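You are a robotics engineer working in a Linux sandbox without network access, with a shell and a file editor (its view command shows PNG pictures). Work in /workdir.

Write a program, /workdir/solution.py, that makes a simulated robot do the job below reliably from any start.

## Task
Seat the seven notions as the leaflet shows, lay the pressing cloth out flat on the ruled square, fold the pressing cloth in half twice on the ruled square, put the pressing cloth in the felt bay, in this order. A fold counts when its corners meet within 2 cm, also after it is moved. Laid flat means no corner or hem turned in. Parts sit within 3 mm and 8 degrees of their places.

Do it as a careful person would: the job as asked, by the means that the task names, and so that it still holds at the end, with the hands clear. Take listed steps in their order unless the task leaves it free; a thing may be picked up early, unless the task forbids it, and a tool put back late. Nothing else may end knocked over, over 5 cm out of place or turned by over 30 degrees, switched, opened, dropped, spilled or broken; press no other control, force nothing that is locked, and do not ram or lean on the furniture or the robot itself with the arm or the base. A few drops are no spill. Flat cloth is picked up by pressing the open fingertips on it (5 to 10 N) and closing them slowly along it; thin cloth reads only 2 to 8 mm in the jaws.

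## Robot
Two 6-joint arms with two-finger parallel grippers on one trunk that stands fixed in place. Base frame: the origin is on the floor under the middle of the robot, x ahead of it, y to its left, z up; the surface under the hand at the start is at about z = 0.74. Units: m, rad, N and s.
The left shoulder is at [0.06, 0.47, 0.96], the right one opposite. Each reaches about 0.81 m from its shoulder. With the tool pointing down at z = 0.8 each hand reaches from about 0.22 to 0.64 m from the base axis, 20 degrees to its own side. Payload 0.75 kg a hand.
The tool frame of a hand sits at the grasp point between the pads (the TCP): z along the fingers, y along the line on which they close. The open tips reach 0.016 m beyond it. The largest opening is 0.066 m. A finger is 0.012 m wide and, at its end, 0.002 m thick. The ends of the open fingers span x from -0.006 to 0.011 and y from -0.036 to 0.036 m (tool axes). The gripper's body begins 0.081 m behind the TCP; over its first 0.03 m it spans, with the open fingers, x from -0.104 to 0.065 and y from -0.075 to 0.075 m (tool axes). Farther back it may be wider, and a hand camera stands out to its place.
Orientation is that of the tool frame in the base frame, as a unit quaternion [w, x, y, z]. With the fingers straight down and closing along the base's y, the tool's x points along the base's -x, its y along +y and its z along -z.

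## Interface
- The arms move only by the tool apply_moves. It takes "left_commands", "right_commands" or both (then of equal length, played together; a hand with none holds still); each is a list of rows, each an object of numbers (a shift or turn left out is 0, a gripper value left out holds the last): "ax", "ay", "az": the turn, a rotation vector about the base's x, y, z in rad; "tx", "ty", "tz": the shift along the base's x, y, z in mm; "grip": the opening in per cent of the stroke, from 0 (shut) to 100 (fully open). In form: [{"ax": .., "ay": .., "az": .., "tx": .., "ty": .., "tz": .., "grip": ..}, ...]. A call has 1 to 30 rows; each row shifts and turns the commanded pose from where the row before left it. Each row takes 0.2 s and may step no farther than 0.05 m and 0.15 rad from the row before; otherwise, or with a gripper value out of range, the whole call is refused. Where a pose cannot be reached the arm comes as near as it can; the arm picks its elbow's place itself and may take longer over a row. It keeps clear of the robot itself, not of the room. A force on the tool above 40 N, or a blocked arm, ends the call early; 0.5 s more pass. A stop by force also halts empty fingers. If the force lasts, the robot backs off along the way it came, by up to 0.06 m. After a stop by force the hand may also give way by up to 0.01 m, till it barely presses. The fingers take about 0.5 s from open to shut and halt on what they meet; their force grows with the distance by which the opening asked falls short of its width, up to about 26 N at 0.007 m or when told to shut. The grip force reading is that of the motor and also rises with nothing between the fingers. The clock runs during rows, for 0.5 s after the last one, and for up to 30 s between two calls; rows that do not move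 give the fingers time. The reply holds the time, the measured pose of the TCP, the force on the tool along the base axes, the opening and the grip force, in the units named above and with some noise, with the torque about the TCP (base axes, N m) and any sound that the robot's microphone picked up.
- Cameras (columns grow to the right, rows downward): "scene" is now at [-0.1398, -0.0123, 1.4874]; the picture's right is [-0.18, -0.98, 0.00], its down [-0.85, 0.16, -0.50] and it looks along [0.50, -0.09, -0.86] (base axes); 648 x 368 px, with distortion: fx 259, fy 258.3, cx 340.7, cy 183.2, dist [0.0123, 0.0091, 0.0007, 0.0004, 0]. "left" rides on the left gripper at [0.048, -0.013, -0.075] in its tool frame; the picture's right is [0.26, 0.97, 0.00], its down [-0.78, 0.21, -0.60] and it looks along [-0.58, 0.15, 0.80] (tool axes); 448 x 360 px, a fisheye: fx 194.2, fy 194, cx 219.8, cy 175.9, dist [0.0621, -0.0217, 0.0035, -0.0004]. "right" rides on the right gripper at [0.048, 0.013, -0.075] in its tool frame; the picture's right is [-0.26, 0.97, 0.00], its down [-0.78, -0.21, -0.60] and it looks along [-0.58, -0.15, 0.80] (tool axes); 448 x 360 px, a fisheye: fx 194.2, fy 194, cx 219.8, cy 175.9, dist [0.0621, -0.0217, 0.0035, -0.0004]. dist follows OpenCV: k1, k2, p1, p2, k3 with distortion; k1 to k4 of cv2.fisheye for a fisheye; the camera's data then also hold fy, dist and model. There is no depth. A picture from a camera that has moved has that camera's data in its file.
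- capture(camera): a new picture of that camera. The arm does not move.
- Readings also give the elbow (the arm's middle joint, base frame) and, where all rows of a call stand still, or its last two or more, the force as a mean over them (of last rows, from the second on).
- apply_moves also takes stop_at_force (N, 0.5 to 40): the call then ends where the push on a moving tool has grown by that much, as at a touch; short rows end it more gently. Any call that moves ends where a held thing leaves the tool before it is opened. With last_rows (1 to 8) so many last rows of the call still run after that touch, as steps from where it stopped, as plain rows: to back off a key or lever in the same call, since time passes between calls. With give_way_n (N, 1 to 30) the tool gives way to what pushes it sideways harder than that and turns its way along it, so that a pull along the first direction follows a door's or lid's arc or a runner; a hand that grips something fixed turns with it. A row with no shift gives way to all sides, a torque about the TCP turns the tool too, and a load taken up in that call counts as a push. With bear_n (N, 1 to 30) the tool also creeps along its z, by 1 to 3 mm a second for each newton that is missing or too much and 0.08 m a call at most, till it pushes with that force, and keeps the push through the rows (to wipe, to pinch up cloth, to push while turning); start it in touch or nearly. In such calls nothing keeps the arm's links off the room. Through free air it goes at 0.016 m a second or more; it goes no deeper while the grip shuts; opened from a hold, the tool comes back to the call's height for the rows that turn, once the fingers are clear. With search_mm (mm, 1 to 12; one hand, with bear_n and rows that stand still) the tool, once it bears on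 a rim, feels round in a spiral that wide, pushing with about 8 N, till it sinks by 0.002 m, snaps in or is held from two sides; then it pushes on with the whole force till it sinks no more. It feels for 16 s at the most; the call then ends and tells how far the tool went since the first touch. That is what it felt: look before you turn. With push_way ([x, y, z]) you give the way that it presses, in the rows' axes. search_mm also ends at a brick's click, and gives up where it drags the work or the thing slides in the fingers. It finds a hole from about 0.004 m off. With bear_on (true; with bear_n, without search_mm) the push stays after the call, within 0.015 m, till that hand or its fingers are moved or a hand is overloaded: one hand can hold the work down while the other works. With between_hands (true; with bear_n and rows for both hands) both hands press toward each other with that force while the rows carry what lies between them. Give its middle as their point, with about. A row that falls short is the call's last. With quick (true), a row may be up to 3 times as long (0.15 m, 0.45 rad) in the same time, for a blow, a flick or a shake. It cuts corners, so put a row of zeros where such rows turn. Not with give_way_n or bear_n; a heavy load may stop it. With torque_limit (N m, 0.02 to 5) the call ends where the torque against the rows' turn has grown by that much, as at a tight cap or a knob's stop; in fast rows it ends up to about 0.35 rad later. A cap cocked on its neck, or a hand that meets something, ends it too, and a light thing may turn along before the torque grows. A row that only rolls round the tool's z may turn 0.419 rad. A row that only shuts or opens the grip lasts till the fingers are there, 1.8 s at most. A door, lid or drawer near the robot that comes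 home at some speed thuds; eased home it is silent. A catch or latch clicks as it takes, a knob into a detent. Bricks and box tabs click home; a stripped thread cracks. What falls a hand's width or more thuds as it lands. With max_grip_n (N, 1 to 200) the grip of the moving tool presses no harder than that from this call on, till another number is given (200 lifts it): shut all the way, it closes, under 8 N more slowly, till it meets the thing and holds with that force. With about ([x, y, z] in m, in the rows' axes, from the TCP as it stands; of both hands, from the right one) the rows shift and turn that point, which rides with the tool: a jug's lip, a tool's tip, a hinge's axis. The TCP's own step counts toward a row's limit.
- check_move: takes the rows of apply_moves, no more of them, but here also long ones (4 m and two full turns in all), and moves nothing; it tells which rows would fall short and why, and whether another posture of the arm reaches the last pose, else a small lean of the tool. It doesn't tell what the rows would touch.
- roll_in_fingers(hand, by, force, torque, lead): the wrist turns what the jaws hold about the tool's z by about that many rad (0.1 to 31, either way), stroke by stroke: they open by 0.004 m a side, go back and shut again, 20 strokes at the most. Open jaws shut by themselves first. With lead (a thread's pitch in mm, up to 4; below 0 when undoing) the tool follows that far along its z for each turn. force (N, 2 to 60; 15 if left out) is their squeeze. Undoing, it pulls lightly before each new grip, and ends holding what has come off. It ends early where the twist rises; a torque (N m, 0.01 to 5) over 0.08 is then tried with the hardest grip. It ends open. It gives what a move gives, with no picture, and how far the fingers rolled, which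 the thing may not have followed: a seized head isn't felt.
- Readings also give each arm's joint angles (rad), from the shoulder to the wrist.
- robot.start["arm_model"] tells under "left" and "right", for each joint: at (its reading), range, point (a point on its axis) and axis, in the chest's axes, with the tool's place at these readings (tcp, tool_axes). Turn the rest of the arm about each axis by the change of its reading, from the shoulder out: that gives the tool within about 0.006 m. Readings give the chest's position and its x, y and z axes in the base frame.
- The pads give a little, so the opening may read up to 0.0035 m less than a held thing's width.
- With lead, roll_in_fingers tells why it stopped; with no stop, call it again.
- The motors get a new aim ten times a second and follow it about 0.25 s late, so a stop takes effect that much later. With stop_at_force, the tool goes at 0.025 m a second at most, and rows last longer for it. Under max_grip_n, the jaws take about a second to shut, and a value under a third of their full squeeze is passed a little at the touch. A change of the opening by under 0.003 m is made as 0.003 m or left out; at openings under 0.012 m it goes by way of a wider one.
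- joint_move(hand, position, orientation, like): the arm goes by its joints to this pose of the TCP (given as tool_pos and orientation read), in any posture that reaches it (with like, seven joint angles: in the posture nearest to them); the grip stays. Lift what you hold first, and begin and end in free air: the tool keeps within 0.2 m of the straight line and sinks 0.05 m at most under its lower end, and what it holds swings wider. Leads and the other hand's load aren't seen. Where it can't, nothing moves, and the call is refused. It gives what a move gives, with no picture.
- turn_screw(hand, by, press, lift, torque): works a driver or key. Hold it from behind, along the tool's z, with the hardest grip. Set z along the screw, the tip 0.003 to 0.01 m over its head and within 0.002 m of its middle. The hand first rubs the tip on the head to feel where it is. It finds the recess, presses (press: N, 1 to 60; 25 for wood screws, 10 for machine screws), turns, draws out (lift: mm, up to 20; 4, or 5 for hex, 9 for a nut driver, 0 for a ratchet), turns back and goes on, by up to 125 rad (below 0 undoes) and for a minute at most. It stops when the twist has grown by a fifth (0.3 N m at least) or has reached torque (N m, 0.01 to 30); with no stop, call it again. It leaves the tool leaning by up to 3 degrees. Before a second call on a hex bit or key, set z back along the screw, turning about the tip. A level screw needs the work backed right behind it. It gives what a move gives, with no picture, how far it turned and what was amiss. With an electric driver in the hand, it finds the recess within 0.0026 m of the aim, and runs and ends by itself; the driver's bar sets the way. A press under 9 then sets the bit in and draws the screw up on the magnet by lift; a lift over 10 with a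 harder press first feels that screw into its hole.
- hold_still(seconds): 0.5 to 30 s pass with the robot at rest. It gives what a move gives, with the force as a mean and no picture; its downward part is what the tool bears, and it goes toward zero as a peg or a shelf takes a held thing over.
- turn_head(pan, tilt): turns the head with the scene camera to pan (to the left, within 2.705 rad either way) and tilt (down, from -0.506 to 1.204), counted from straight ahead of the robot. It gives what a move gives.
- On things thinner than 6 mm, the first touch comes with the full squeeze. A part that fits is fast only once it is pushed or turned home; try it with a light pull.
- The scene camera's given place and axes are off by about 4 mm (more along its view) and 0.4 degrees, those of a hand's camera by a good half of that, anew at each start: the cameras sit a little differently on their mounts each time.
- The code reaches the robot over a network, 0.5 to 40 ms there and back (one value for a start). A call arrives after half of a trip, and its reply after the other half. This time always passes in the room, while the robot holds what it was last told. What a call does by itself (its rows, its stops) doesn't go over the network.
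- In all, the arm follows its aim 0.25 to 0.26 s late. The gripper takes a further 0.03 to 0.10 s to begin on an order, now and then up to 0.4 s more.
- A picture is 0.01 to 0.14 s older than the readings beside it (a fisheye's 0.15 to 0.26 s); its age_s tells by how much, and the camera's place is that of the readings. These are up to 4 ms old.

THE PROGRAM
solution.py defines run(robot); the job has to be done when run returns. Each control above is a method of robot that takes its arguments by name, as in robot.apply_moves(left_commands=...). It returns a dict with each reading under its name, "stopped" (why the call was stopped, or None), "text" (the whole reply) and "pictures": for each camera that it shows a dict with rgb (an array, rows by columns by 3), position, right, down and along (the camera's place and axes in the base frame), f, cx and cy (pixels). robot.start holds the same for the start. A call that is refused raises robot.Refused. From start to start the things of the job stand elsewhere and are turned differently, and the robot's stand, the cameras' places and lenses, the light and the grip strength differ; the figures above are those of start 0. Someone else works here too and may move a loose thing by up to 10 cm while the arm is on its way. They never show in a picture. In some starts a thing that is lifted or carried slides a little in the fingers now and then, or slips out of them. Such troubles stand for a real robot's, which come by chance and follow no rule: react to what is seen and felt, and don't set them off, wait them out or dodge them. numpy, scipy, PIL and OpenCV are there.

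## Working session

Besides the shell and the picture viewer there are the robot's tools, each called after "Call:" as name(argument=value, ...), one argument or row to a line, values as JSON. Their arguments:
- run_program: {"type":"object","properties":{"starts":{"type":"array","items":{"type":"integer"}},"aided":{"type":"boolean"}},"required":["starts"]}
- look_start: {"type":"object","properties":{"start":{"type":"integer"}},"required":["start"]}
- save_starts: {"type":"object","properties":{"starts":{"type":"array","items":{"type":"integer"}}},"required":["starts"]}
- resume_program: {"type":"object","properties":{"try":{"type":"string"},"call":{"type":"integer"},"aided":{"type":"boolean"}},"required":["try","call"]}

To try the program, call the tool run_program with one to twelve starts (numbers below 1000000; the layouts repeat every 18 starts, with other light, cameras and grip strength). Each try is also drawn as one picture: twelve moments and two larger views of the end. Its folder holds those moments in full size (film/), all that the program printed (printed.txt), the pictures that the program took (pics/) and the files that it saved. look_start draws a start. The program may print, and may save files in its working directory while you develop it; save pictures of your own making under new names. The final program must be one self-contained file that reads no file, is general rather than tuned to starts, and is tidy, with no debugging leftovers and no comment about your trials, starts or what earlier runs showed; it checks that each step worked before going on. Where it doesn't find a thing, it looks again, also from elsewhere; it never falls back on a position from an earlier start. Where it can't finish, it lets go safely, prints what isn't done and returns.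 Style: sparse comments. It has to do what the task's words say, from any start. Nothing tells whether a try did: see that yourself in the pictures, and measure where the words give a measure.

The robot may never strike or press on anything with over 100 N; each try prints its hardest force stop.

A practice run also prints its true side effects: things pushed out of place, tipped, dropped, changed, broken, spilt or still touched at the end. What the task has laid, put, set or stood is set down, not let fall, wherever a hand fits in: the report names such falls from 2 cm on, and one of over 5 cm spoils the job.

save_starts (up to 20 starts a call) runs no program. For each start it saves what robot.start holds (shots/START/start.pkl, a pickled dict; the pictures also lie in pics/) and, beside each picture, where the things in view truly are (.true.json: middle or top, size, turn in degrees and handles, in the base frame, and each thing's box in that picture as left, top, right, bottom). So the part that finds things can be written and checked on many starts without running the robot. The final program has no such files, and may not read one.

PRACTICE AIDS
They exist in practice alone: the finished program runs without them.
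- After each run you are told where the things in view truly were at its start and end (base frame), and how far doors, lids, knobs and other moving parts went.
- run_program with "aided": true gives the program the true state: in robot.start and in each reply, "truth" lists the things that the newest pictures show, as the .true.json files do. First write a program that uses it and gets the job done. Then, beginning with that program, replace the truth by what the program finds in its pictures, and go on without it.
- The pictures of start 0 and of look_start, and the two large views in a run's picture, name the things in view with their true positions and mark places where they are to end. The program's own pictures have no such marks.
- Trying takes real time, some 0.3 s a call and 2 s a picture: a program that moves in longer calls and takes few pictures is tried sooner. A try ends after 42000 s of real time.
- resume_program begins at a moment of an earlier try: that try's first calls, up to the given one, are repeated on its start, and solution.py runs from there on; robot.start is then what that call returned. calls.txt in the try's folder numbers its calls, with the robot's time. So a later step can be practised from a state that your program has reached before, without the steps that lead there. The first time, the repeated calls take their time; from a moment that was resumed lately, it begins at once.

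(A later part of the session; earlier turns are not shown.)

View /workdir/view/a.png

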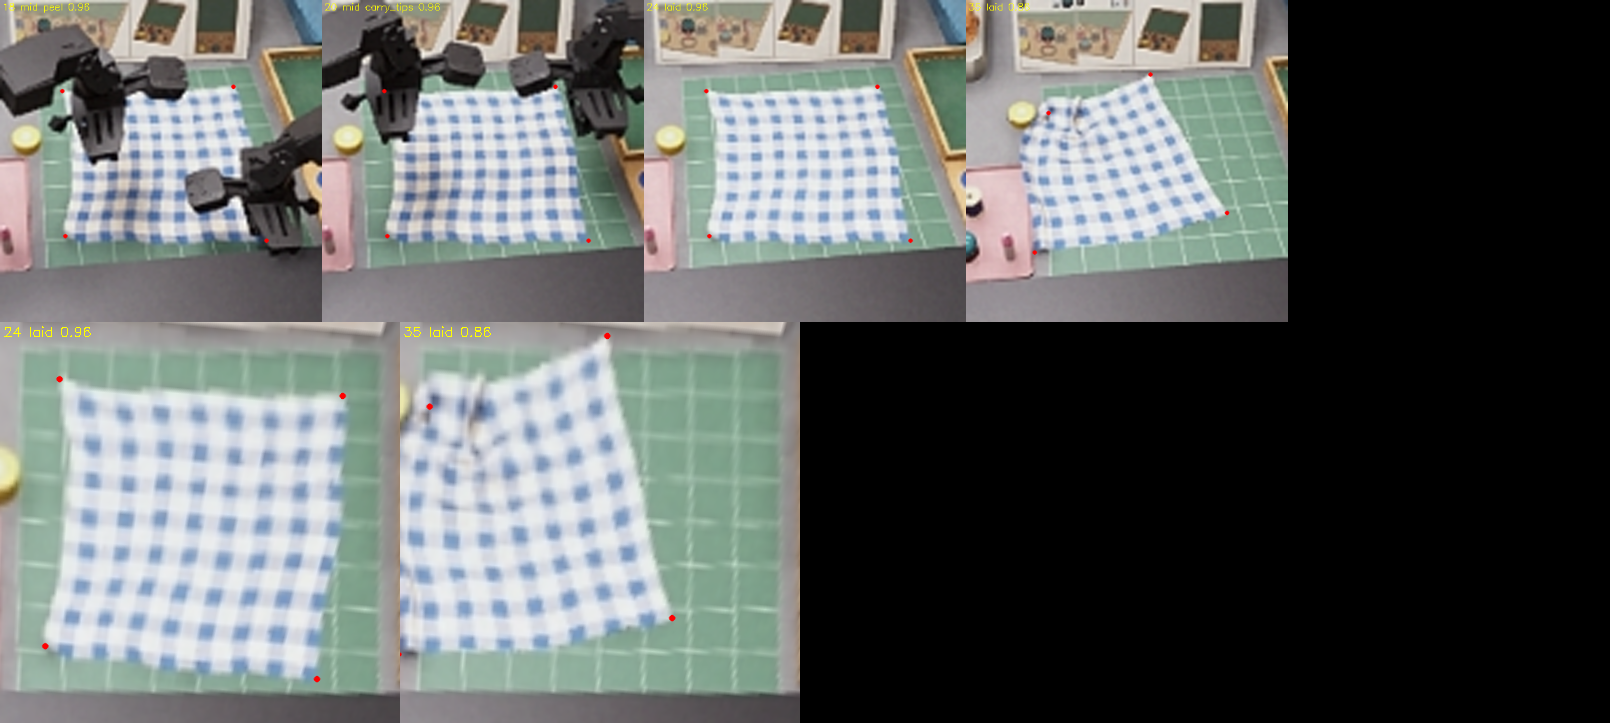

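```bash
cd /workdir; wc -l src/*.py; cat src/a_geometry.py src/b_robot.py
```

```text
  269 src/a_geometry.py
  265 src/b_robot.py
  144 src/c_mat.py
  156 src/d_cloth_sight.py
  229 src/g_cloth.py
  111 src/h_fold.py
 1174 total
"""Seats the notions in the fitting tray, then spreads, folds and stows the pressing cloth."""
import copy
import itertools

import cv2
import numpy as np
from scipy import ndimage, optimize
from scipy.spatial.transform import Rotation

TABLE = 0.74
UP = np.array([0.0, 0.0, 1.0])
DOWN = np.diag([-1.0, 1.0, -1.0])


class Failed(Exception):
    pass


def unit(v):
    v = np.asarray(v, float)
    return v / (np.linalg.norm(v, axis=-1, keepdims=True) + 1e-12)


def length(v):
    return np.linalg.norm(v, axis=-1)


def turn(rotvec):
    return cv2.Rodrigues(np.asarray(rotvec, float))[0]


def turn_between(a, b):
    return Rotation.from_matrix(b @ a.T).as_rotvec()


def heading(angle):
    return np.stack([np.cos(angle), np.sin(angle), np.zeros_like(angle)], -1)


def bearing(v):
    return np.arctan2(v[1], v[0])


def wrap(angle, period=2 * np.pi):
    return (angle + period / 2) % period - period / 2


def at_height(p, z):
    return np.array([p[0], p[1], z])


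class Pose:
    def __init__(self, p, R):
        self.p, self.R = np.array(p, float), np.array(R, float)

    def __call__(self, local):
        return np.asarray(local, float) @ self.R.T + self.p

    def local(self, world):
        return (np.asarray(world, float) - self.p) @ self.R

    def __mul__(self, other):
        return Pose(self(other.p), self.R @ other.R)

    def inverse(self):
        return Pose(-self.p @ self.R, self.R.T)

    def nudged(self, twist):
        return Pose(self.p + twist[:3], turn(twist[3:]) @ self.R)

    def shifted(self, shift):
        return Pose(self.p + shift, self.R)

    def twist_to(self, other):
        return np.r_[other.p - self.p, turn_between(self.R, other.R)]


def flat_pose(x, y, yaw, z=TABLE):
    return Pose([x, y, z], turn(UP * yaw))


class Solid:
    """A block whose upright edges are rounded, up to being a cylinder."""

    def __init__(self, pose, low, high, rounding=0.0):
        self.pose = pose * Pose(np.add(low, high) / 2, np.eye(3))
        self.half, self.rounding = np.subtract(high, low) / 2, rounding

    def gap(self, points):
        def outside(d):
            return length(np.maximum(d, 0)) + np.minimum(d.max(-1), 0)

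        d = np.abs(self.pose.local(points)) - self.half
        return outside(np.stack([outside(d[..., :2] + self.rounding) - self.rounding, d[..., 2]], -1)).min()


def post(foot, radius, height):
    return Solid(Pose(foot, np.eye(3)), [-radius, -radius, -0.05], [radius, radius, height], radius)


def lattice(*axes):
    return np.array(list(itertools.product(*axes)), float)


class View:
    """One picture with its lens and the camera's pose."""

    def __init__(self, picture, gains=1.0):
        self.rgb = (np.asarray(picture["rgb"])[..., :3] * gains).astype(np.float32)
        u, _, v = np.linalg.svd(np.array([picture["right"], picture["down"], picture["along"]], float).T)
        self.pose = Pose(picture["position"], u @ v)
        self.focal = np.array([picture["f"], picture["fy"]], float)
        self.centre = np.array([picture["cx"], picture["cy"]], float)
        self.dist = np.array(picture["dist"], float)
        self.fisheye = picture["model"] == "fisheye"

    def placed(self, pose):
        view = copy.copy(self)
        view.pose = pose
        return view

    def pixel(self, q):
        x, y, z, k = q[..., 0], q[..., 1], q[..., 2], self.dist
        if self.fisheye:
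            r = np.hypot(x, y) + 1e-12
            t = np.arctan2(r, z)
            s = t * t
            d = t * (1 + s * (k[0] + s * (k[1] + s * (k[2] + s * k[3])))) / r
            u, v = x * d, y * d
        else:
            z = np.maximum(z, 0.02)
            x, y = x / z, y / z
            s = x * x + y * y
            d = 1 + s * (k[0] + s * (k[1] + s * k[4]))
            u = x * d + 2 * k[2] * x * y + k[3] * (s + 2 * x * x)
            v = y * d + k[2] * (s + 2 * y * y) + 2 * k[3] * x * y
        return np.stack([u, v], -1) * self.focal + self.centre

    def project(self, points):
        return self.pixel(self.pose.local(points))

    def ray(self, uv):
        m, k = (np.asarray(uv, float) - self.centre) / self.focal, self.dist
        if self.fisheye:
            d = length(m) + 1e-12
            t = d
            for _ in range(8):
                s = t * t
                t = d / (1 + s * (k[0] + s * (k[1] + s * (k[2] + s * k[3]))))
            q = np.concatenate([m * (np.sin(t) / d)[..., None], np.cos(t)[..., None]], -1)
        else:
            q = np.concatenate([m, np.ones(m.shape[:-1] + (1,))], -1)
            for _ in range(6):
                q[..., :2] -= (self.pixel(q) - uv) / self.focal
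        return unit(q) @ self.pose.R.T

    def on_level(self, uv, z):
        ray = self.ray(uv)
        return self.pose.p + ray * ((z - self.pose.p[2]) / ray[..., 2])[..., None]


def sample(image, uv):
    flat = np.asarray(uv, np.float32).reshape(-1, 2)
    width = 1024
    padded = np.zeros((-(-len(flat) // width) * width, 2), np.float32)
    padded[:len(flat)] = flat
    values = cv2.remap(image, padded.reshape(-1, width, 2), None, cv2.INTER_LINEAR)
    return values.reshape((-1,) + image.shape[2:])[:len(flat)].reshape(np.shape(uv)[:-1] + image.shape[2:])


def blur(image, sigma):
    return cv2.GaussianBlur(np.asarray(image, np.float32), (0, 0), sigma)


def disc(radius):
    return cv2.getStructuringElement(cv2.MORPH_ELLIPSE, (2 * radius + 1, 2 * radius + 1))


class Plan:
    """A level raster seen from above: rows run along x, columns along y."""

    def __init__(self, xs, ys, cell, z=TABLE):
        self.origin, self.cell, self.z = np.array([xs[0], ys[0]]), cell, z
        x, y = np.meshgrid(np.arange(xs[0], xs[1], cell), np.arange(ys[0], ys[1], cell), indexing="ij")
        self.points = np.stack([x, y, np.full_like(x, z)], -1)

    def draw(self, view, image=None):
        return sample(view.rgb if image is None else image, view.project(self.points))

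    def index(self, points):
        return ((np.asarray(points)[..., :2] - self.origin) / self.cell)[..., ::-1]

    def point(self, index):
        xy = np.asarray(index, float)[..., ::-1] * self.cell + self.origin
        return np.concatenate([xy, np.full(xy.shape[:-1] + (1,), self.z)], -1)


def segment(a, b, count):
    a, b = np.array(a, float), np.array(b, float)
    points = a + (b - a) * ((np.arange(count) + 0.5) / count)[:, None]
    return points, np.tile(unit(b - a), (count, 1))


def circle(centre, radius, count):
    angles = (np.arange(count) + 0.5) * 2 * np.pi / count
    return np.array(centre, float) + radius * heading(angles), heading(angles + np.pi / 2)


def joined(curves):
    return tuple(np.concatenate(part) for part in zip(*curves))


class Fit:
    """Moves a model's curves onto the peaks of a response that is searched across them.

    curves(x) gives pixels and pixels a little farther along; response(uv) rates profiles,
    which run to the right of the curves as the picture shows them.
    """

    def __init__(self, curves, response, spread, spans, start=None, least=0.04, noise=0.3):
        prior = np.diag(1 / np.square(spread))
        self.x = np.zeros(len(spread)) if start is None else np.array(start, float)
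        self.info = prior * 0
        for span in spans:
            uv, ahead = curves(self.x)
            normal = unit(ahead - uv)[:, ::-1] * [-1, 1]
            steps = np.arange(-span - 3, span + 3.01, 0.5)
            offset, self.strength = self.peaks(response(uv[:, None] + normal[:, None] * steps[:, None]), steps, span)
            found = self.strength > least
            aim = (uv * normal).sum(1) + offset
            for _ in range(3):
                miss = (curves(self.x)[0] * normal).sum(1) - aim
                slope = np.stack([((curves(self.x + 1e-5 * e)[0] * normal).sum(1) - aim - miss) / 1e-5
                                  for e in np.eye(len(spread))], 1)
                weight = found / (1 + (miss / max(0.5, span / 4)) ** 2) ** (1 if span > 3 else 2) / noise ** 2
                self.info = slope.T @ (slope * weight[:, None])
                self.x = self.x - np.linalg.solve(self.info + prior, slope.T @ (weight * miss) + prior @ self.x)
        self.miss = np.where(found, (curves(self.x)[0] * normal).sum(1) - aim, np.inf)
        self.good = np.abs(self.miss) < 0.8
        self.sigma = np.sqrt(np.diag(np.linalg.inv(self.info + prior)))

    @staticmethod
    def peaks(profiles, steps, span):
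        left, mid, right, steps = profiles[:, :-2], profiles[:, 1:-1], profiles[:, 2:], steps[1:-1]
        rating = np.where((mid >= left) & (mid >= right) & (np.abs(steps) <= span), mid, 0)
        best = (np.arange(len(mid)), np.argmax(rating * np.exp(-0.5 * (steps / span) ** 2), 1))
        bend = np.minimum(left[best] - 2 * mid[best] + right[best], -1e-9)
        return steps[best[1]] + np.clip(0.25 * (left[best] - right[best]) / bend, -0.5, 0.5), rating[best]


def rise(profiles):
    return 4 * ndimage.gaussian_filter1d(profiles, 2.0, axis=1, order=1, mode="nearest")


def descend(misses, x, step=0.1, rounds=8):
    """Damped least squares over unknowns of about unit size."""
    miss, damping = misses(x), 0.01
    for _ in range(rounds):
        slope = np.stack([(misses(x + step * e) - miss) / step for e in np.eye(len(x))], 1)
        for _ in range(4):
            trial = x - np.linalg.solve(slope.T @ slope + damping * np.eye(len(x)), slope.T @ miss)
            after = misses(trial)
            if after @ after < miss @ miss:
                x, miss, damping = trial, after, damping / 3
                break
            damping *= 6
        else:
            break
    return x, miss @ miss
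JOINTS = [0, 1, 3, 4, 5, 6]
PLAY = np.array([5.0, 10.0, 9.0, 1.0, 2.0, 2.0]) * 1e-3
STIFFNESS = np.array([60.0, 220.0, 250.0, 25.0, 25.0, 10.0])
# Joint zeros, sag of shoulder and elbow, tool offset, base offset and base yaw.
ARM_SPREAD = np.r_[np.radians([1.5, 1, 1, 4, 3, 3]), 0.01, 0.02, [0.001] * 3, [0.006] * 3, 0.006, 0.006, 0.002, 0.006]
PAD = np.array([0.003, 0.0, 0.0])
TIP = 0.016
OPENING = 0.066
REACH = 0.575
FINGER_OUTLINE = np.array([[-0.0115, 0.0356, -0.0141], [-0.0009, 0.0326, 0.0153],
                           [0.0089, 0.0329, 0.016], [0.0119, 0.0438, -0.0027]])
BODY = np.array([[[-0.04, -0.075, -0.21], [0.04, 0.075, -0.081]], [[-0.107, -0.04, -0.21], [0.062, 0.04, -0.07]]])
PLATFORM = Solid(flat_pose(0, 0, 0), [-0.5, -0.8, -0.2], [0.172, 0.8, 0.095])


def hand_points(width):
    """Points on the fingers and on the gripper's body, in the frame of the pads."""
    back, across, outer, side = lattice(np.r_[0:0.04:0.004, 0.04:0.1:0.01], [0, 0.5, 1], [0, 0.5, 1], [-1, 1]).T
    fingers = np.c_[(0.006 + 0.15 * back) * across - (0.004 + 0.36 * back) * (1 - across),
                    side * (width / 2 + outer * np.minimum(0.002 + 0.48 * back, 0.042)), TIP - back]
    return np.concatenate([fingers] + [lattice(*(np.linspace(a, b, n) for a, b, n in zip(*box, (7, 7, 3)))) for box in BODY])


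def hand_solids(pose):
    return [Solid(pose, *box) for box in BODY]


def clearance(pose, width, solids):
    points = pose(hand_points(width))
    return min(solid.gap(points) for solid in solids)


def tool_axes(yaw, lean=(0.0, 0.0)):
    """Fingers down with the camera looking toward yaw, then leaning so that they point along lean."""
    return turn([lean[1], -lean[0], 0.0]) @ turn(UP * yaw) @ DOWN


def yaw_and_lean(R):
    angle = np.arccos(np.clip(-R[2, 2], -1, 1))
    lean = unit(R[:2, 2]) * angle
    return bearing(-(turn([-lean[1], lean[0], 0.0]) @ R)[:, 0]), lean


class Arm:
    """An arm whose true pose is learnt from its camera; poses are those of the middle of its pads."""

    def __init__(self, name, start):
        model, chest = start["arm_model"][name], np.array(start["chest position"])
        self.name, self.side = name, 1 if name == "left" else -1
        self.zero = np.array(model["at"])[JOINTS]
        self.limits = np.array(model["range"])[JOINTS]
        self.pivots = np.array(model["point"])[JOINTS] + chest
        self.axes = unit(np.array(model["axis"])[JOINTS])
        u, _, v = np.linalg.svd(np.array(model["tool_axes"]).T)
        self.rest = Pose(np.array(model["tcp"]) + chest, u @ v)
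        self.shoulder = self.pivots[1]
        self.errors, self.doubt = np.zeros(len(ARM_SPREAD)), np.diag(ARM_SPREAD ** 2)
        self.mount_error = np.zeros(3)
        self.slack, self.strain = np.zeros(6), np.zeros(6)
        self.read(start)

    def read(self, reply):
        w, x, y, z = reply[self.name + "_orientation"]
        self.reading = Pose(reply[self.name + "_tool_pos"], Rotation.from_quat([x, y, z, w]).as_matrix())
        angles = np.array(reply[self.name + "_joint angles"])[JOINTS]
        self.q = self.solve(self.reading, angles, lambda q: self.nominal(q)[0])
        self.pose = self.true(self.q)
        self.width = reply[self.name + "_grip_width"]
        self.force = np.array(reply[self.name + "_force"])

    def nominal(self, q):
        R, t, axes, pivots = np.eye(3), np.zeros(3), [], []
        for axis, pivot, angle in zip(self.axes, self.pivots, q - self.zero):
            axes.append(R @ axis)
            pivots.append(R @ pivot + t)
            R = R @ turn(axis * angle)
            t = pivots[-1] - R @ pivot
        pose = Pose(t, R) * self.rest
        return pose, np.vstack([np.cross(axes, pose.p - np.array(pivots)).T, np.array(axes).T])

    def true(self, q, errors=None):
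        e = self.errors if errors is None else errors
        bent = q + e[:6]
        bent[1:3] += e[6:8] * self.nominal(q)[1][2, 1:3]
        return Pose(e[14:17], turn(UP * e[17])) * self.nominal(bent)[0] * Pose(e[8:11] + PAD, turn(e[11:14]))

    def solve(self, goal, q, forward=None):
        forward = forward or self.true
        for _ in range(12):
            miss = forward(q).twist_to(goal)
            if length(miss) < 2e-5:
                break
            J = self.nominal(q)[1]
            q = q + np.clip(np.linalg.solve(J.T @ J + 1e-5 * np.eye(6), J.T @ miss), -0.4, 0.4)
        return q

    def learn(self, twist, info):
        slope = np.stack([self.pose.twist_to(self.true(self.q, self.errors + 1e-5 * e)) / 1e-5
                          for e in np.eye(len(self.errors))], 1)
        info = info @ np.linalg.inv(np.eye(6) + np.diag([0.0005 ** 2] * 3 + [0.002 ** 2] * 3) @ info)
        self.doubt = np.linalg.inv(np.linalg.inv(self.doubt) + slope.T @ info @ slope)
        self.errors = self.errors + self.doubt @ slope.T @ info @ twist
        self.doubt += np.diag((ARM_SPREAD / 50) ** 2)
        self.pose = self.true(self.q)

    def outward(self, p):
        return bearing(np.asarray(p)[:2] - self.shoulder[:2])

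    def lean_to_reach(self, p, limit=REACH):
        """The least outward lean with which the pads get to p."""
        way = heading(self.outward(p))
        for angle in np.radians(np.arange(0, 90, 1.0)):
            if length(p - 0.2 * (way * np.sin(angle) - UP * np.cos(angle)) - self.shoulder) < limit:
                break
        return way[:2] * angle

    def over(self, p, yaw=None):
        p = np.array(p, float)
        return Pose(p, tool_axes(self.outward(p) if yaw is None else yaw, self.lean_to_reach(p)))

    def reaches(self, pose, limit=REACH + 0.008):
        return length(pose([0, 0, -0.2]) - self.shoulder) < limit

    def between(self, a, b, part):
        (yaw_a, lean_a), (yaw_b, lean_b) = yaw_and_lean(a.R), yaw_and_lean(b.R)
        yaw_a, yaw_b = (self.outward(p) + wrap(yaw - self.outward(p)) for p, yaw in ((a.p, yaw_a), (b.p, yaw_b)))
        return Pose(a.p + (b.p - a.p) * part, tool_axes(yaw_a + (yaw_b - yaw_a) * part, lean_a + (lean_b - lean_a) * part))

    def rows(self, poses, loads):
        """Rows through these poses that press down with these loads and take up the joints' friction."""
        rows, q, slack = [], self.q, self.slack
        last = self.nominal(q + slack + self.strain)[0]
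        for pose, load in zip(poses, loads):
            ahead = self.solve(pose, q)
            slack = np.clip(slack + np.clip(8 * (ahead - q), -1.2 * PLAY, 1.2 * PLAY), -PLAY, PLAY)
            self.strain = -load * self.nominal(ahead)[1][2] / STIFFNESS
            q, command = ahead, self.nominal(ahead + slack + self.strain)[0]
            step = last.twist_to(command)
            step /= max(1, length(step[:3]) / 0.049, length(step[3:]) / 0.148)
            last = last.nudged(step)
            rows.append(dict(zip(("tx", "ty", "tz", "ax", "ay", "az"), map(float, step * [1e3, 1e3, 1e3, 1, 1, 1]))))
        return rows, q + slack


class Rig:
    def __init__(self, robot):
        self.robot = robot
        self.left, self.right = self.arms = [Arm(name, robot.start) for name in ("left", "right")]
        self.scene_fix = Pose(np.zeros(3), np.eye(3))
        self.gains = {camera: np.ones(3) for camera in ("scene", "left", "right")}
        self.mat = None
        self.fixtures = []
        self.cloth_y = 0.0

    def take(self, reply):
        for arm in self.arms:
            arm.read(reply)
            if reply["stopped"]:
                arm.slack, arm.strain = np.zeros(6), np.zeros(6)
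        self.reply = reply
        return not reply["stopped"] and "out of reach" not in reply["text"]

    def play(self, paths, grips=None, loads=0.0, **options):
        """Runs one pose a row for each arm; False if the call stopped or fell short."""
        count = len(next(iter(paths.values())))
        for first in range(0, count, 30):
            commands, aims = {}, {}
            for arm, poses in paths.items():
                rows, aims[arm] = arm.rows(poses[first:first + 30], np.broadcast_to(loads, count)[first:])
                if grips and arm in grips:
                    for row, width in zip(rows, np.broadcast_to(grips[arm], count)[first:]):
                        row["grip"] = float(np.clip(100 * width / OPENING, 0, 100))
                commands[arm.name + "_commands"] = rows
            done = self.take(self.robot.apply_moves(**commands, **options))
            for arm, aim in aims.items():
                arm.slack, arm.strain = np.clip(aim - arm.q, -PLAY, PLAY) * done, arm.strain * done
            if not done:
                return False
        return True

    def move(self, routes, step=0.03, grips=None, **options):
        """Takes the arms together along lists of waypoints, easing in and out."""
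        routes = {arm: [arm.pose] + (route if isinstance(route, list) else [route]) for arm, route in routes.items()}
        legs = []
        for i in range(len(next(iter(routes.values()))) - 1):
            size = 1e-4
            for arm, route in routes.items():
                swing = 4 * length(route[i].twist_to(arm.between(route[i], route[i + 1], 0.25))[3:])
                size = max(size, length(route[i + 1].p - route[i].p) / step, swing / min(0.11, 8 * step))
            legs.append(size)
        marks = np.r_[0, np.cumsum(legs)]
        speeds = np.ones(int(np.ceil(marks[-1])))
        if marks[-1] * step > 0.012 and step > 0.006:
            speeds = np.r_[0.4, speeds, 0.5, 0.2, 0.05]
        places = np.interp(np.cumsum(speeds) / speeds.sum() * marks[-1], marks, np.arange(len(marks)))
        paths = {arm: [arm.between(route[i], route[i + 1], t - i) for t in places for i in [min(int(t), len(legs) - 1)]]
                 for arm, route in routes.items()}
        return self.play(paths, grips, **options)

    def settle(self, goals, within=0.001, tries=8):
        for _ in range(tries):
            misses = {arm: arm.pose.twist_to(goal) for arm, goal in goals.items()}
            off = {arm: goals[arm] for arm, miss in misses.items() if length(miss[:3]) > within or length(miss[3:]) > 0.015}
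            if not off:
                return True
            if not self.move(off, step=0.01):
                return False
        return False

    def go(self, arm, route, step=0.03, width=None, within=0.004):
        route = route if isinstance(route, list) else [route]
        done = self.move({arm: route}, step, None if width is None else {arm: width})
        if done:
            self.settle({arm: route[-1]}, within)
        return done

    def grip(self, widths, rows=1, **options):
        """Takes the fingers to these openings, evenly over the rows."""
        commands = {arm.name + "_commands": [{"grip": float(np.clip(100 * w / OPENING, 0, 100))}
                                             for w in np.linspace(arm.width, width, rows + 1)[1:]]
                    for arm, width in widths.items()}
        return self.take(self.robot.apply_moves(**commands, **options))

    def let_go(self, arms, width, rows=3):
        for _ in range(3):
            self.grip({arm: width for arm in arms}, rows)
            if all(arm.width > width - 0.004 for arm in arms):
                return

    def pause(self, seconds=0.5):
        self.take(self.robot.hold_still(seconds=seconds))

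    def look(self, arm):
        self.pause()
        view = View(self.robot.capture(camera=arm.name)["pictures"][arm.name], self.gains[arm.name])
        view.mount = (arm.reading.inverse() * view.pose).shifted(-PAD - arm.mount_error)
        return view.placed(arm.pose * view.mount)

    def scene(self):
        view = View(self.robot.capture(camera="scene")["pictures"]["scene"], self.gains["scene"])
        return view.placed(self.scene_fix * view.pose)

    def park(self, *arms):
        routes = {}
        for arm in arms:
            rest = arm.over([0.33, arm.side * 0.5, 1.02], 0.0)
            if length(rest.p - arm.pose.p) > 0.03:
                routes[arm] = [arm.pose.shifted(UP * np.clip(0.9 - arm.pose.p[2], 0, 0.2)), rest]
        if routes:
            self.move(routes, step=0.035)


def fingers_offset(view):
    """How far the open fingers lie from where the camera's given mount puts them."""
    curves = []
    for side in (1, -1):
        corners = FINGER_OUTLINE * [1, side, 1] - PAD
        for a, b, count in zip(corners, corners[1:], (14, 6, 14)):
            ends = [a + (b - a) * 0.15, b - (b - a) * 0.15]
            curves.append(segment(*ends[::-side], count))
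    points, along = joined(curves)
    view, grey = view.placed(view.mount), view.rgb.mean(-1) / 255
    fit = Fit(lambda x: (view.project(points + x), view.project(points + x + 1e-4 * along)),
              lambda uv: rise(sample(grey, uv)), [0.003] * 3, [12, 8, 4, 2], least=0.08)
    return fit.x if fit.good.mean() > 0.7 else None
```

```bash
cd /workdir; cat src/c_mat.py src/d_cloth_sight.py
```

```text
MAT = np.array([0.36, 0.38])
MAT_COLOUR = np.array([0.81, 1.0, 0.89])
MAT_LINES = joined([segment(*(np.array([[t, -0.5, 0], [t, 0.5, 0]])[:, order] * np.r_[MAT, 1]), 32)
                    for t in np.arange(-3, 4) / 8 for order in ([0, 1, 2], [1, 0, 2])])


def ruled_lines(rgb, size=7):
    """Where a picture is green, and how strongly pale lines stand out on that green."""
    smooth = blur(rgb, 0.8)
    ground = cv2.morphologyEx(smooth, cv2.MORPH_OPEN, np.ones((size, size), np.uint8))
    r, g, b = np.moveaxis(ground, -1, 0)
    green = ((g > 1.02 * r) & (g > 1.02 * b) & (2 * g > 1.1 * (r + b)) & (g > 60) & (r > 0.55 * g)).astype(np.float32)
    return green, (smooth[..., 0] - r) / (g + 20) * cv2.erode(green, np.ones((3, 3), np.uint8))


def along_ridges(ridges):
    return lambda uv: ndimage.gaussian_filter1d(sample(ridges, uv), 1.5, axis=1)


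def find_mat(view):
    green, ridges = ruled_lines(view.rgb, 5)
    plan = Plan((0.0, 0.95), (-0.7, 0.5), 0.004)
    seen = plan.draw(view, green)
    lines = blur(np.clip(plan.draw(view, ridges) / 0.05, 0, 1), 1.0)
    stencil = Plan((-0.26, 0.261), (-0.26, 0.261), 0.004)
    best = (0, None)
    for yaw in np.radians(np.arange(-30, 31, 2)):
        local = flat_pose(0, 0, yaw).local(stencil.points)[..., :2] / MAT
        edge = np.abs(local).max(-1)
        area = np.where(edge < 0.5, 1, -1.0 * (edge < 0.55)).astype(np.float32)
        ruled = ((np.abs(wrap(local, 1 / 8)).min(-1) < 0.01) & (edge < 0.48)).astype(np.float32)
        rating = cv2.filter2D(seen, -1, area, borderType=0) + cv2.filter2D(lines, -1, ruled, borderType=0)
        _, top, _, place = cv2.minMaxLoc(rating)
        if top > best[0]:
            best = (top, np.r_[plan.point(place)[:2], yaw])
    if best[0] < 3000:
        return None
    points, along = MAT_LINES

    def curves(x):
        mat = flat_pose(*(best[1] + x))
        return view.project(mat(points)), view.project(mat(points + 1e-4 * along))

    fit = Fit(curves, along_ridges(ridges), [0.01, 0.01, 0.05], [4, 3, 2], least=0.015)
    return flat_pose(*(best[1] + fit.x)) if np.isfinite(fit.miss).sum() > 120 else None


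def fit_on_mat(view, mat, pivot, spread, spans, start=None):
    """The twist about the pivot that brings a view's camera into line with the mat's ruling."""
    points, along = mat(MAT_LINES[0]), MAT_LINES[1] @ mat.R.T
    hold = Pose(pivot, np.eye(3))
    mount = hold.inverse() * view.pose

    def curves(x):
        moved = view.placed(hold.nudged(x) * mount)
        return moved.project(points), moved.project(points + 1e-4 * along)

    if not hasattr(view, "ridges"):
        view.green, view.ridges = ruled_lines(view.rgb, 7 if view.fisheye else 5)
    fit = Fit(curves, along_ridges(view.ridges), spread, spans, start, least=0.03 if view.fisheye else 0.015)
    fit.view = view.placed(hold.nudged(fit.x) * mount)
    return fit


def first_fit_on_mat(view, mat, pivot):
    """As fit_on_mat, for an arm that may be several degrees off."""
    view.green, view.ridges = ruled_lines(view.rgb)
    near = blur(np.clip(view.ridges / 0.1, 0, 1), 3)
    cells = (np.array(list(itertools.product(range(-5, 5), range(-5, 5)))) + 0.5) / 8
    centres, inside = mat(np.c_[cells * MAT, np.zeros(len(cells))]), np.abs(cells).max(1) < 0.5
    hold, points = Pose(pivot, np.eye(3)), mat(MAT_LINES[0])
    mount = hold.inverse() * view.pose

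    def on_green(moved):
        return sample(view.green, moved.project(centres)) @ np.where(inside, 1, -1)

    def rating(x):
        moved = view.placed(hold.nudged(x) * mount)
        return sample(near, moved.project(points)).sum() + on_green(moved)

    shifts = [np.zeros(3)] + [0.012 * heading(a) for a in np.arange(4) * np.pi / 2]
    starts = [np.r_[shift, np.radians(angles)] for shift in shifts
              for angles in itertools.product(np.arange(-9, 10, 3), repeat=3)]
    fits = [fit_on_mat(view, mat, pivot, [0.015] * 3 + [0.1] * 3, [12, 8, 5, 3, 2], x)
            for x in sorted(starts, key=rating)[-8:]]
    return max(fits, key=lambda fit: fit.good.sum() + 5 * on_green(fit.view) - 4 * (length(fit.x[:3]) / 0.008) ** 2)


def look_on_mat(rig, arm):
    """A picture whose camera is placed by the mat's ruling, from which the arm learns too."""
    view = rig.look(arm)
    fit = fit_on_mat(view, rig.mat, arm.pose.p, [0.004] * 3 + [0.02] * 3, [10, 6, 3, 2])
    fit.view.sure = fit.good.sum() > 70 and fit.good.sum() > 0.7 * np.isfinite(fit.miss).sum()
    if not fit.view.sure:
        view.sure = False
        return view
    arm.learn(fit.x, fit.info)
    return fit.view


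def white_balance(view, mat):
    cells = (np.array(list(itertools.product(range(-4, 4), repeat=2))) + 0.5) / 8
    uv = view.project(mat(np.c_[cells * MAT, np.zeros(len(cells))]))
    colour = np.median(sample(view.rgb, uv)[sample(view.green, uv) > 0.9], 0)
    return MAT_COLOUR * colour[1] / colour


def calibrate_scene(rig):
    for pan, tilt in ((-0.1, 0.9), (-0.25, 1.0), (0.1, 1.0), (-0.1, 0.75)):
        rig.take(rig.robot.turn_head(pan=pan, tilt=tilt))
        rig.pause()
        view = rig.scene()
        rig.mat = find_mat(view)
        if rig.mat is not None:
            fit = fit_on_mat(view, rig.mat, view.pose.p, [0.005, 0.005, 0.008] + [0.007] * 3, [3, 2, 2])
            rig.scene_fix = fit.view.pose * view.pose.inverse()
            rig.gains["scene"] = white_balance(fit.view, rig.mat)
            return fit.view
    raise Failed("the ruled square was not found")


def calibrate_arm(rig, arm):
    x, y = rig.mat.p[:2]
    near = np.clip(y + arm.side * 0.1, -0.3, 0.04) if arm.side < 0 else max(y + 0.12, 0.0)
    stations = [(x - 0.06, near, 0.97, -0.5), (x - 0.08, near - 0.03 * arm.side, 0.9, 0.0), (x, near, 0.9, -0.9)]
    known = 0
    for *p, swing in stations + [(a, b, c + 0.03, d + 0.3) for a, b, c, d in stations]:
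        rig.go(arm, arm.over(p, arm.outward(p) - arm.side * swing), width=OPENING, within=0.02)
        if known:
            known += look_on_mat(rig, arm).sure
        else:
            view = rig.look(arm)
            offset = fingers_offset(view)
            if offset is None:
                continue
            view.mount = view.mount.shifted(-offset)
            fit = first_fit_on_mat(view.placed(arm.pose * view.mount), rig.mat, arm.pose.p)
            if fit.good.sum() > 150 and length(fit.x[:3]) < 0.028:
                arm.mount_error, known = offset, 1
                arm.learn(fit.x, fit.info)
                rig.gains[arm.name] = white_balance(fit.view, rig.mat)
        if known == 3:
            return
    raise Failed(f"the {arm.name} camera could not be matched to the ruled square")
CLOTH = 0.3
CHECK = CLOTH / 8
BAND = 0.0165


def tints(rgb):
    """How green and how blue each pixel is, whatever its brightness."""
    r, g, b = np.moveaxis(rgb, -1, 0)
    level = (r + g + b) / 3 + 10
    return (g - (r + b) / 2) / level, (b - r) / level


def soft_step(x, width):
    return 0.5 + 0.5 * np.tanh(x / width)


def stripes(u, width):
    """1 on the gingham's blue bands; u runs from a hem that begins with a white one."""
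    return soft_step(BAND / 2 - np.abs(wrap(u + BAND / 2, CHECK)), width)


def find_checks(view, mat):
    """Where the cloth's blue checks lie, on the ruled square or off it."""
    plan = Plan(mat.p[0] + np.array([-0.25, 0.3]), mat.p[1] + np.array([-0.5, 0.7]), 0.003, TABLE + 0.008)
    rgb = plan.draw(view, blur(view.rgb, 0.6))
    blue, level = tints(rgb)[1].astype(np.float32), rgb.mean(-1)
    blue = np.where(level > 0.4 * np.median(level), np.maximum(blue, 0), 0).astype(np.float32)
    checks = (cv2.morphologyEx(blue, cv2.MORPH_TOPHAT, disc(6)) > 0.17) & (blue > 0.22)
    checks &= cv2.dilate(level, disc(5)) > 1.1 * np.median(level)
    count, parts = cv2.connectedComponents(cv2.dilate(checks.astype(np.uint8), disc(6)))
    spots = cv2.connectedComponents(checks.astype(np.uint8))[1]
    votes = [0] + [len(np.unique(spots[checks & (parts == i)])) for i in range(1, count)]
    return plan.points[checks & (parts == np.argmax(votes))] if max(votes) >= 6 else None


class Corner:
    """Where two hems meet; blue tells for each whether it begins with a blue band."""

    def __init__(self, p, hems, blue=(0, 0), misfit=0.0):
        self.p, self.hems, self.blue, self.misfit = p, hems, blue, misfit
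        self.inward = unit(unit(hems).sum(0))
        self.tip = p

    @property
    def short(self):
        return (self.tip - self.p) @ self.inward

    def next_to(self, other):
        return (sum(self.blue) + sum(other.blue)) % 2 == 1


class ClothMap:
    """The cloth on the ruled square, seen from above."""

    def __init__(self, view, mat, cell=0.0015):
        self.view, self.mat = view, mat
        self.plan = plan = Plan(mat.p[0] + np.array([-0.24, 0.24]), mat.p[1] + np.array([-0.25, 0.25]), cell, TABLE + 0.001)
        rgb = plan.draw(view, blur(view.rgb, 0.5))
        green, blue = tints(rgb)
        level = rgb.mean(-1)
        self.on_mat = (np.abs(mat.local(plan.points)[..., :2]) < MAT / 2 - 0.003).all(-1)
        bare = self.on_mat & (green > 0.11) & (level > 50)
        bright, tint = (np.median(level[bare]), np.median(green[bare])) if bare.sum() > 100 else (150, 0.16)
        self.seen = cv2.erode((level > 0.42 * bright).astype(np.uint8), disc(2)) > 0
        unruled = cv2.morphologyEx(np.where(self.seen, green, 0).astype(np.float32), cv2.MORPH_CLOSE, disc(2))
        self.cover = np.clip((0.75 - unruled / tint) / 0.55, 0, 1)
        self.blue = np.clip(blue * self.cover, -0.1, 1).astype(np.float32)
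        checks = (self.blue > 0.25) & self.seen & (self.cover > 0.5)
        beyond = cv2.dilate(checks.astype(np.uint8), disc(int(0.02 / cell))) > 0
        mask = np.where(self.on_mat, self.cover > 0.5, beyond) & self.seen
        count, parts = cv2.connectedComponents(cv2.morphologyEx(mask.astype(np.uint8), cv2.MORPH_OPEN, disc(2)))
        votes = np.bincount(parts[checks & self.on_mat], minlength=count) * (np.arange(count) > 0)
        self.mask = ndimage.binary_fill_holes((votes > 0.15 * votes.max())[parts])
        self.area = self.mask.sum() * cell ** 2
        self.layers = np.dstack([self.cover, self.blue, self.seen, self.seen & self.on_mat]).astype(np.float32)
        rim = self.mask & ~ndimage.binary_erosion(self.mask)
        self.rim = plan.points[rim & ndimage.binary_erosion(self.seen & self.on_mat, iterations=2)]
        self.enclosed = len(self.rim) / max(rim.sum(), 1)

    def sheet(self):
        """The four corners of spread or folded cloth: near left, near right, far right, far left."""
        if self.area < 0.012:
            return None
        box = cv2.boxPoints(cv2.minAreaRect((1e3 * self.plan.points[self.mask][:, :2]).astype(np.float32))) / 1e3
        box = np.c_[box, np.full(4, self.plan.z)]
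        box = box[np.argsort([(bearing(self.mat.R.T @ (p - box.mean(0))) - np.pi / 2) % (2 * np.pi) for p in box])]
        corners = [self.square_corner(Corner(p, unit([box[(i + 1) % 4] - p, box[i - 1] - p]))) for i, p in enumerate(box)]
        return None if None in corners else corners

    def square_corner(self, guess):
        """Where the hems near a guessed corner would meet, and the tip that the cloth has there."""
        p, hems = guess.p, unit(guess.hems)
        for band in (0.04, 0.02, 0.012):
            along = np.linalg.solve(hems[:, :2].T, (self.rim - p)[:, :2].T)
            lines = []
            for u, v in (along, along[::-1]):
                near = (u > 0.035) & (u < 0.115) & (np.abs(v) < band) & (v < u - 0.01)
                if near.sum() < 8 or np.ptp(u[near]) < 0.02:
                    return None
                slope = np.cov(u[near], v[near])[0, 1] / (np.var(u[near]) + 0.007 ** 2)
                lines.append((slope, v[near].mean() - slope * u[near].mean()))
            (a, b), (c, d) = lines
            p = p + np.linalg.solve([[1, -c], [-a, 1]], [d, b]) @ hems
            hems = unit(np.array([[1, a], [c, 1]]) @ hems)
        corner = Corner(p, hems)
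        corner.tip = self.tip(corner, 0.07)
        return None if corner.tip is None else corner

    def tip(self, corner, within):
        """The outline's outermost point near a corner."""
        near = self.rim[length(self.rim - corner.p) < within]
        depth = near @ corner.inward
        return near[depth < depth.min() + 0.002].mean(0) if len(near) > 5 else None

    def corners(self, near=None, within=np.inf):
        found = []
        reach = int(0.02 / self.plan.cell)
        for outline in cv2.findContours(self.mask.astype(np.uint8), cv2.RETR_EXTERNAL, cv2.CHAIN_APPROX_NONE)[0]:
            points = self.plan.point(outline[:, 0])
            a, b = unit(np.roll(points, reach, 0) - points), unit(np.roll(points, -reach, 0) - points)
            sharp = ndimage.gaussian_filter1d((a * b).sum(1), 2, mode="wrap")
            inside = sample(self.mask.astype(np.float32), self.plan.index(points + 0.008 * unit(a + b))) > 0.5
            for i in np.flatnonzero((sharp == ndimage.maximum_filter1d(sharp, reach, mode="wrap")) & (sharp > -0.55) & inside):
                if near is None or length(points[i] - near) < within:
                    found.append(self.match(points[i], unit(a[i] + b[i])))
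        return sorted((c for c in found if c.misfit < 1.5), key=lambda c: c.misfit)

    def match(self, p, inward):
        """Fits the gingham's corner patterns to the outline's point p and keeps the best."""
        u, v = np.meshgrid(*[np.arange(-0.009, 0.056, 0.003)] * 2)
        weight = np.exp(-(np.maximum(u, 0) ** 2 + np.maximum(v, 0) ** 2) / (2 * 0.035 ** 2))
        soft = np.clip(1.0 * length(p - self.view.pose.p) / self.view.focal[0], 0.002, 0.004)
        wedge = soft_step(u, soft) * soft_step(v, soft)
        inner = weight * soft_step(u - 0.002, 0.001) * soft_step(v - 0.002, 0.001)
        angles = bearing(inward) + np.array([np.pi / 4, -np.pi / 4])

        def frame(x):
            return p - 0.002 * inward + np.r_[x[:2] * 0.005, 0], heading(angles + 0.15 * x[2:4]) * (1 + 0.07 * x[4:, None])

        def misses(x, pattern):
            origin, hems = frame(x)
            cover, blue, seen, known = np.moveaxis(sample(self.layers, self.plan.index(
                origin + u[..., None] * hems[0] + v[..., None] * hems[1])), -1, 0)
            w = inner * seen + 1e-6
            blue, pattern = (z - np.average(z, weights=w) for z in (blue, pattern))
            blue, pattern = (z / np.sqrt((w * z * z).sum() + 1e-4) for z in (blue, pattern))
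            outline = np.where(known > 0.5, cover - wedge, 0.25) * np.sqrt(weight / weight.sum()) * 5
            return np.r_[outline.ravel(), (1.3 * np.sqrt(w) * (blue - pattern)).ravel(), 0.1 * x]

        best = None
        for blue in itertools.product((0, 1), repeat=2):
            a, b = (stripes(z - BAND * k, soft) for z, k in zip((u, v), blue))
            x, cost = descend(lambda x: misses(x, a * b + 0.2 * (a + b)), np.zeros(6))
            if best is None or cost < best.misfit:
                best = Corner(*frame(x), blue, cost)
        return best
```

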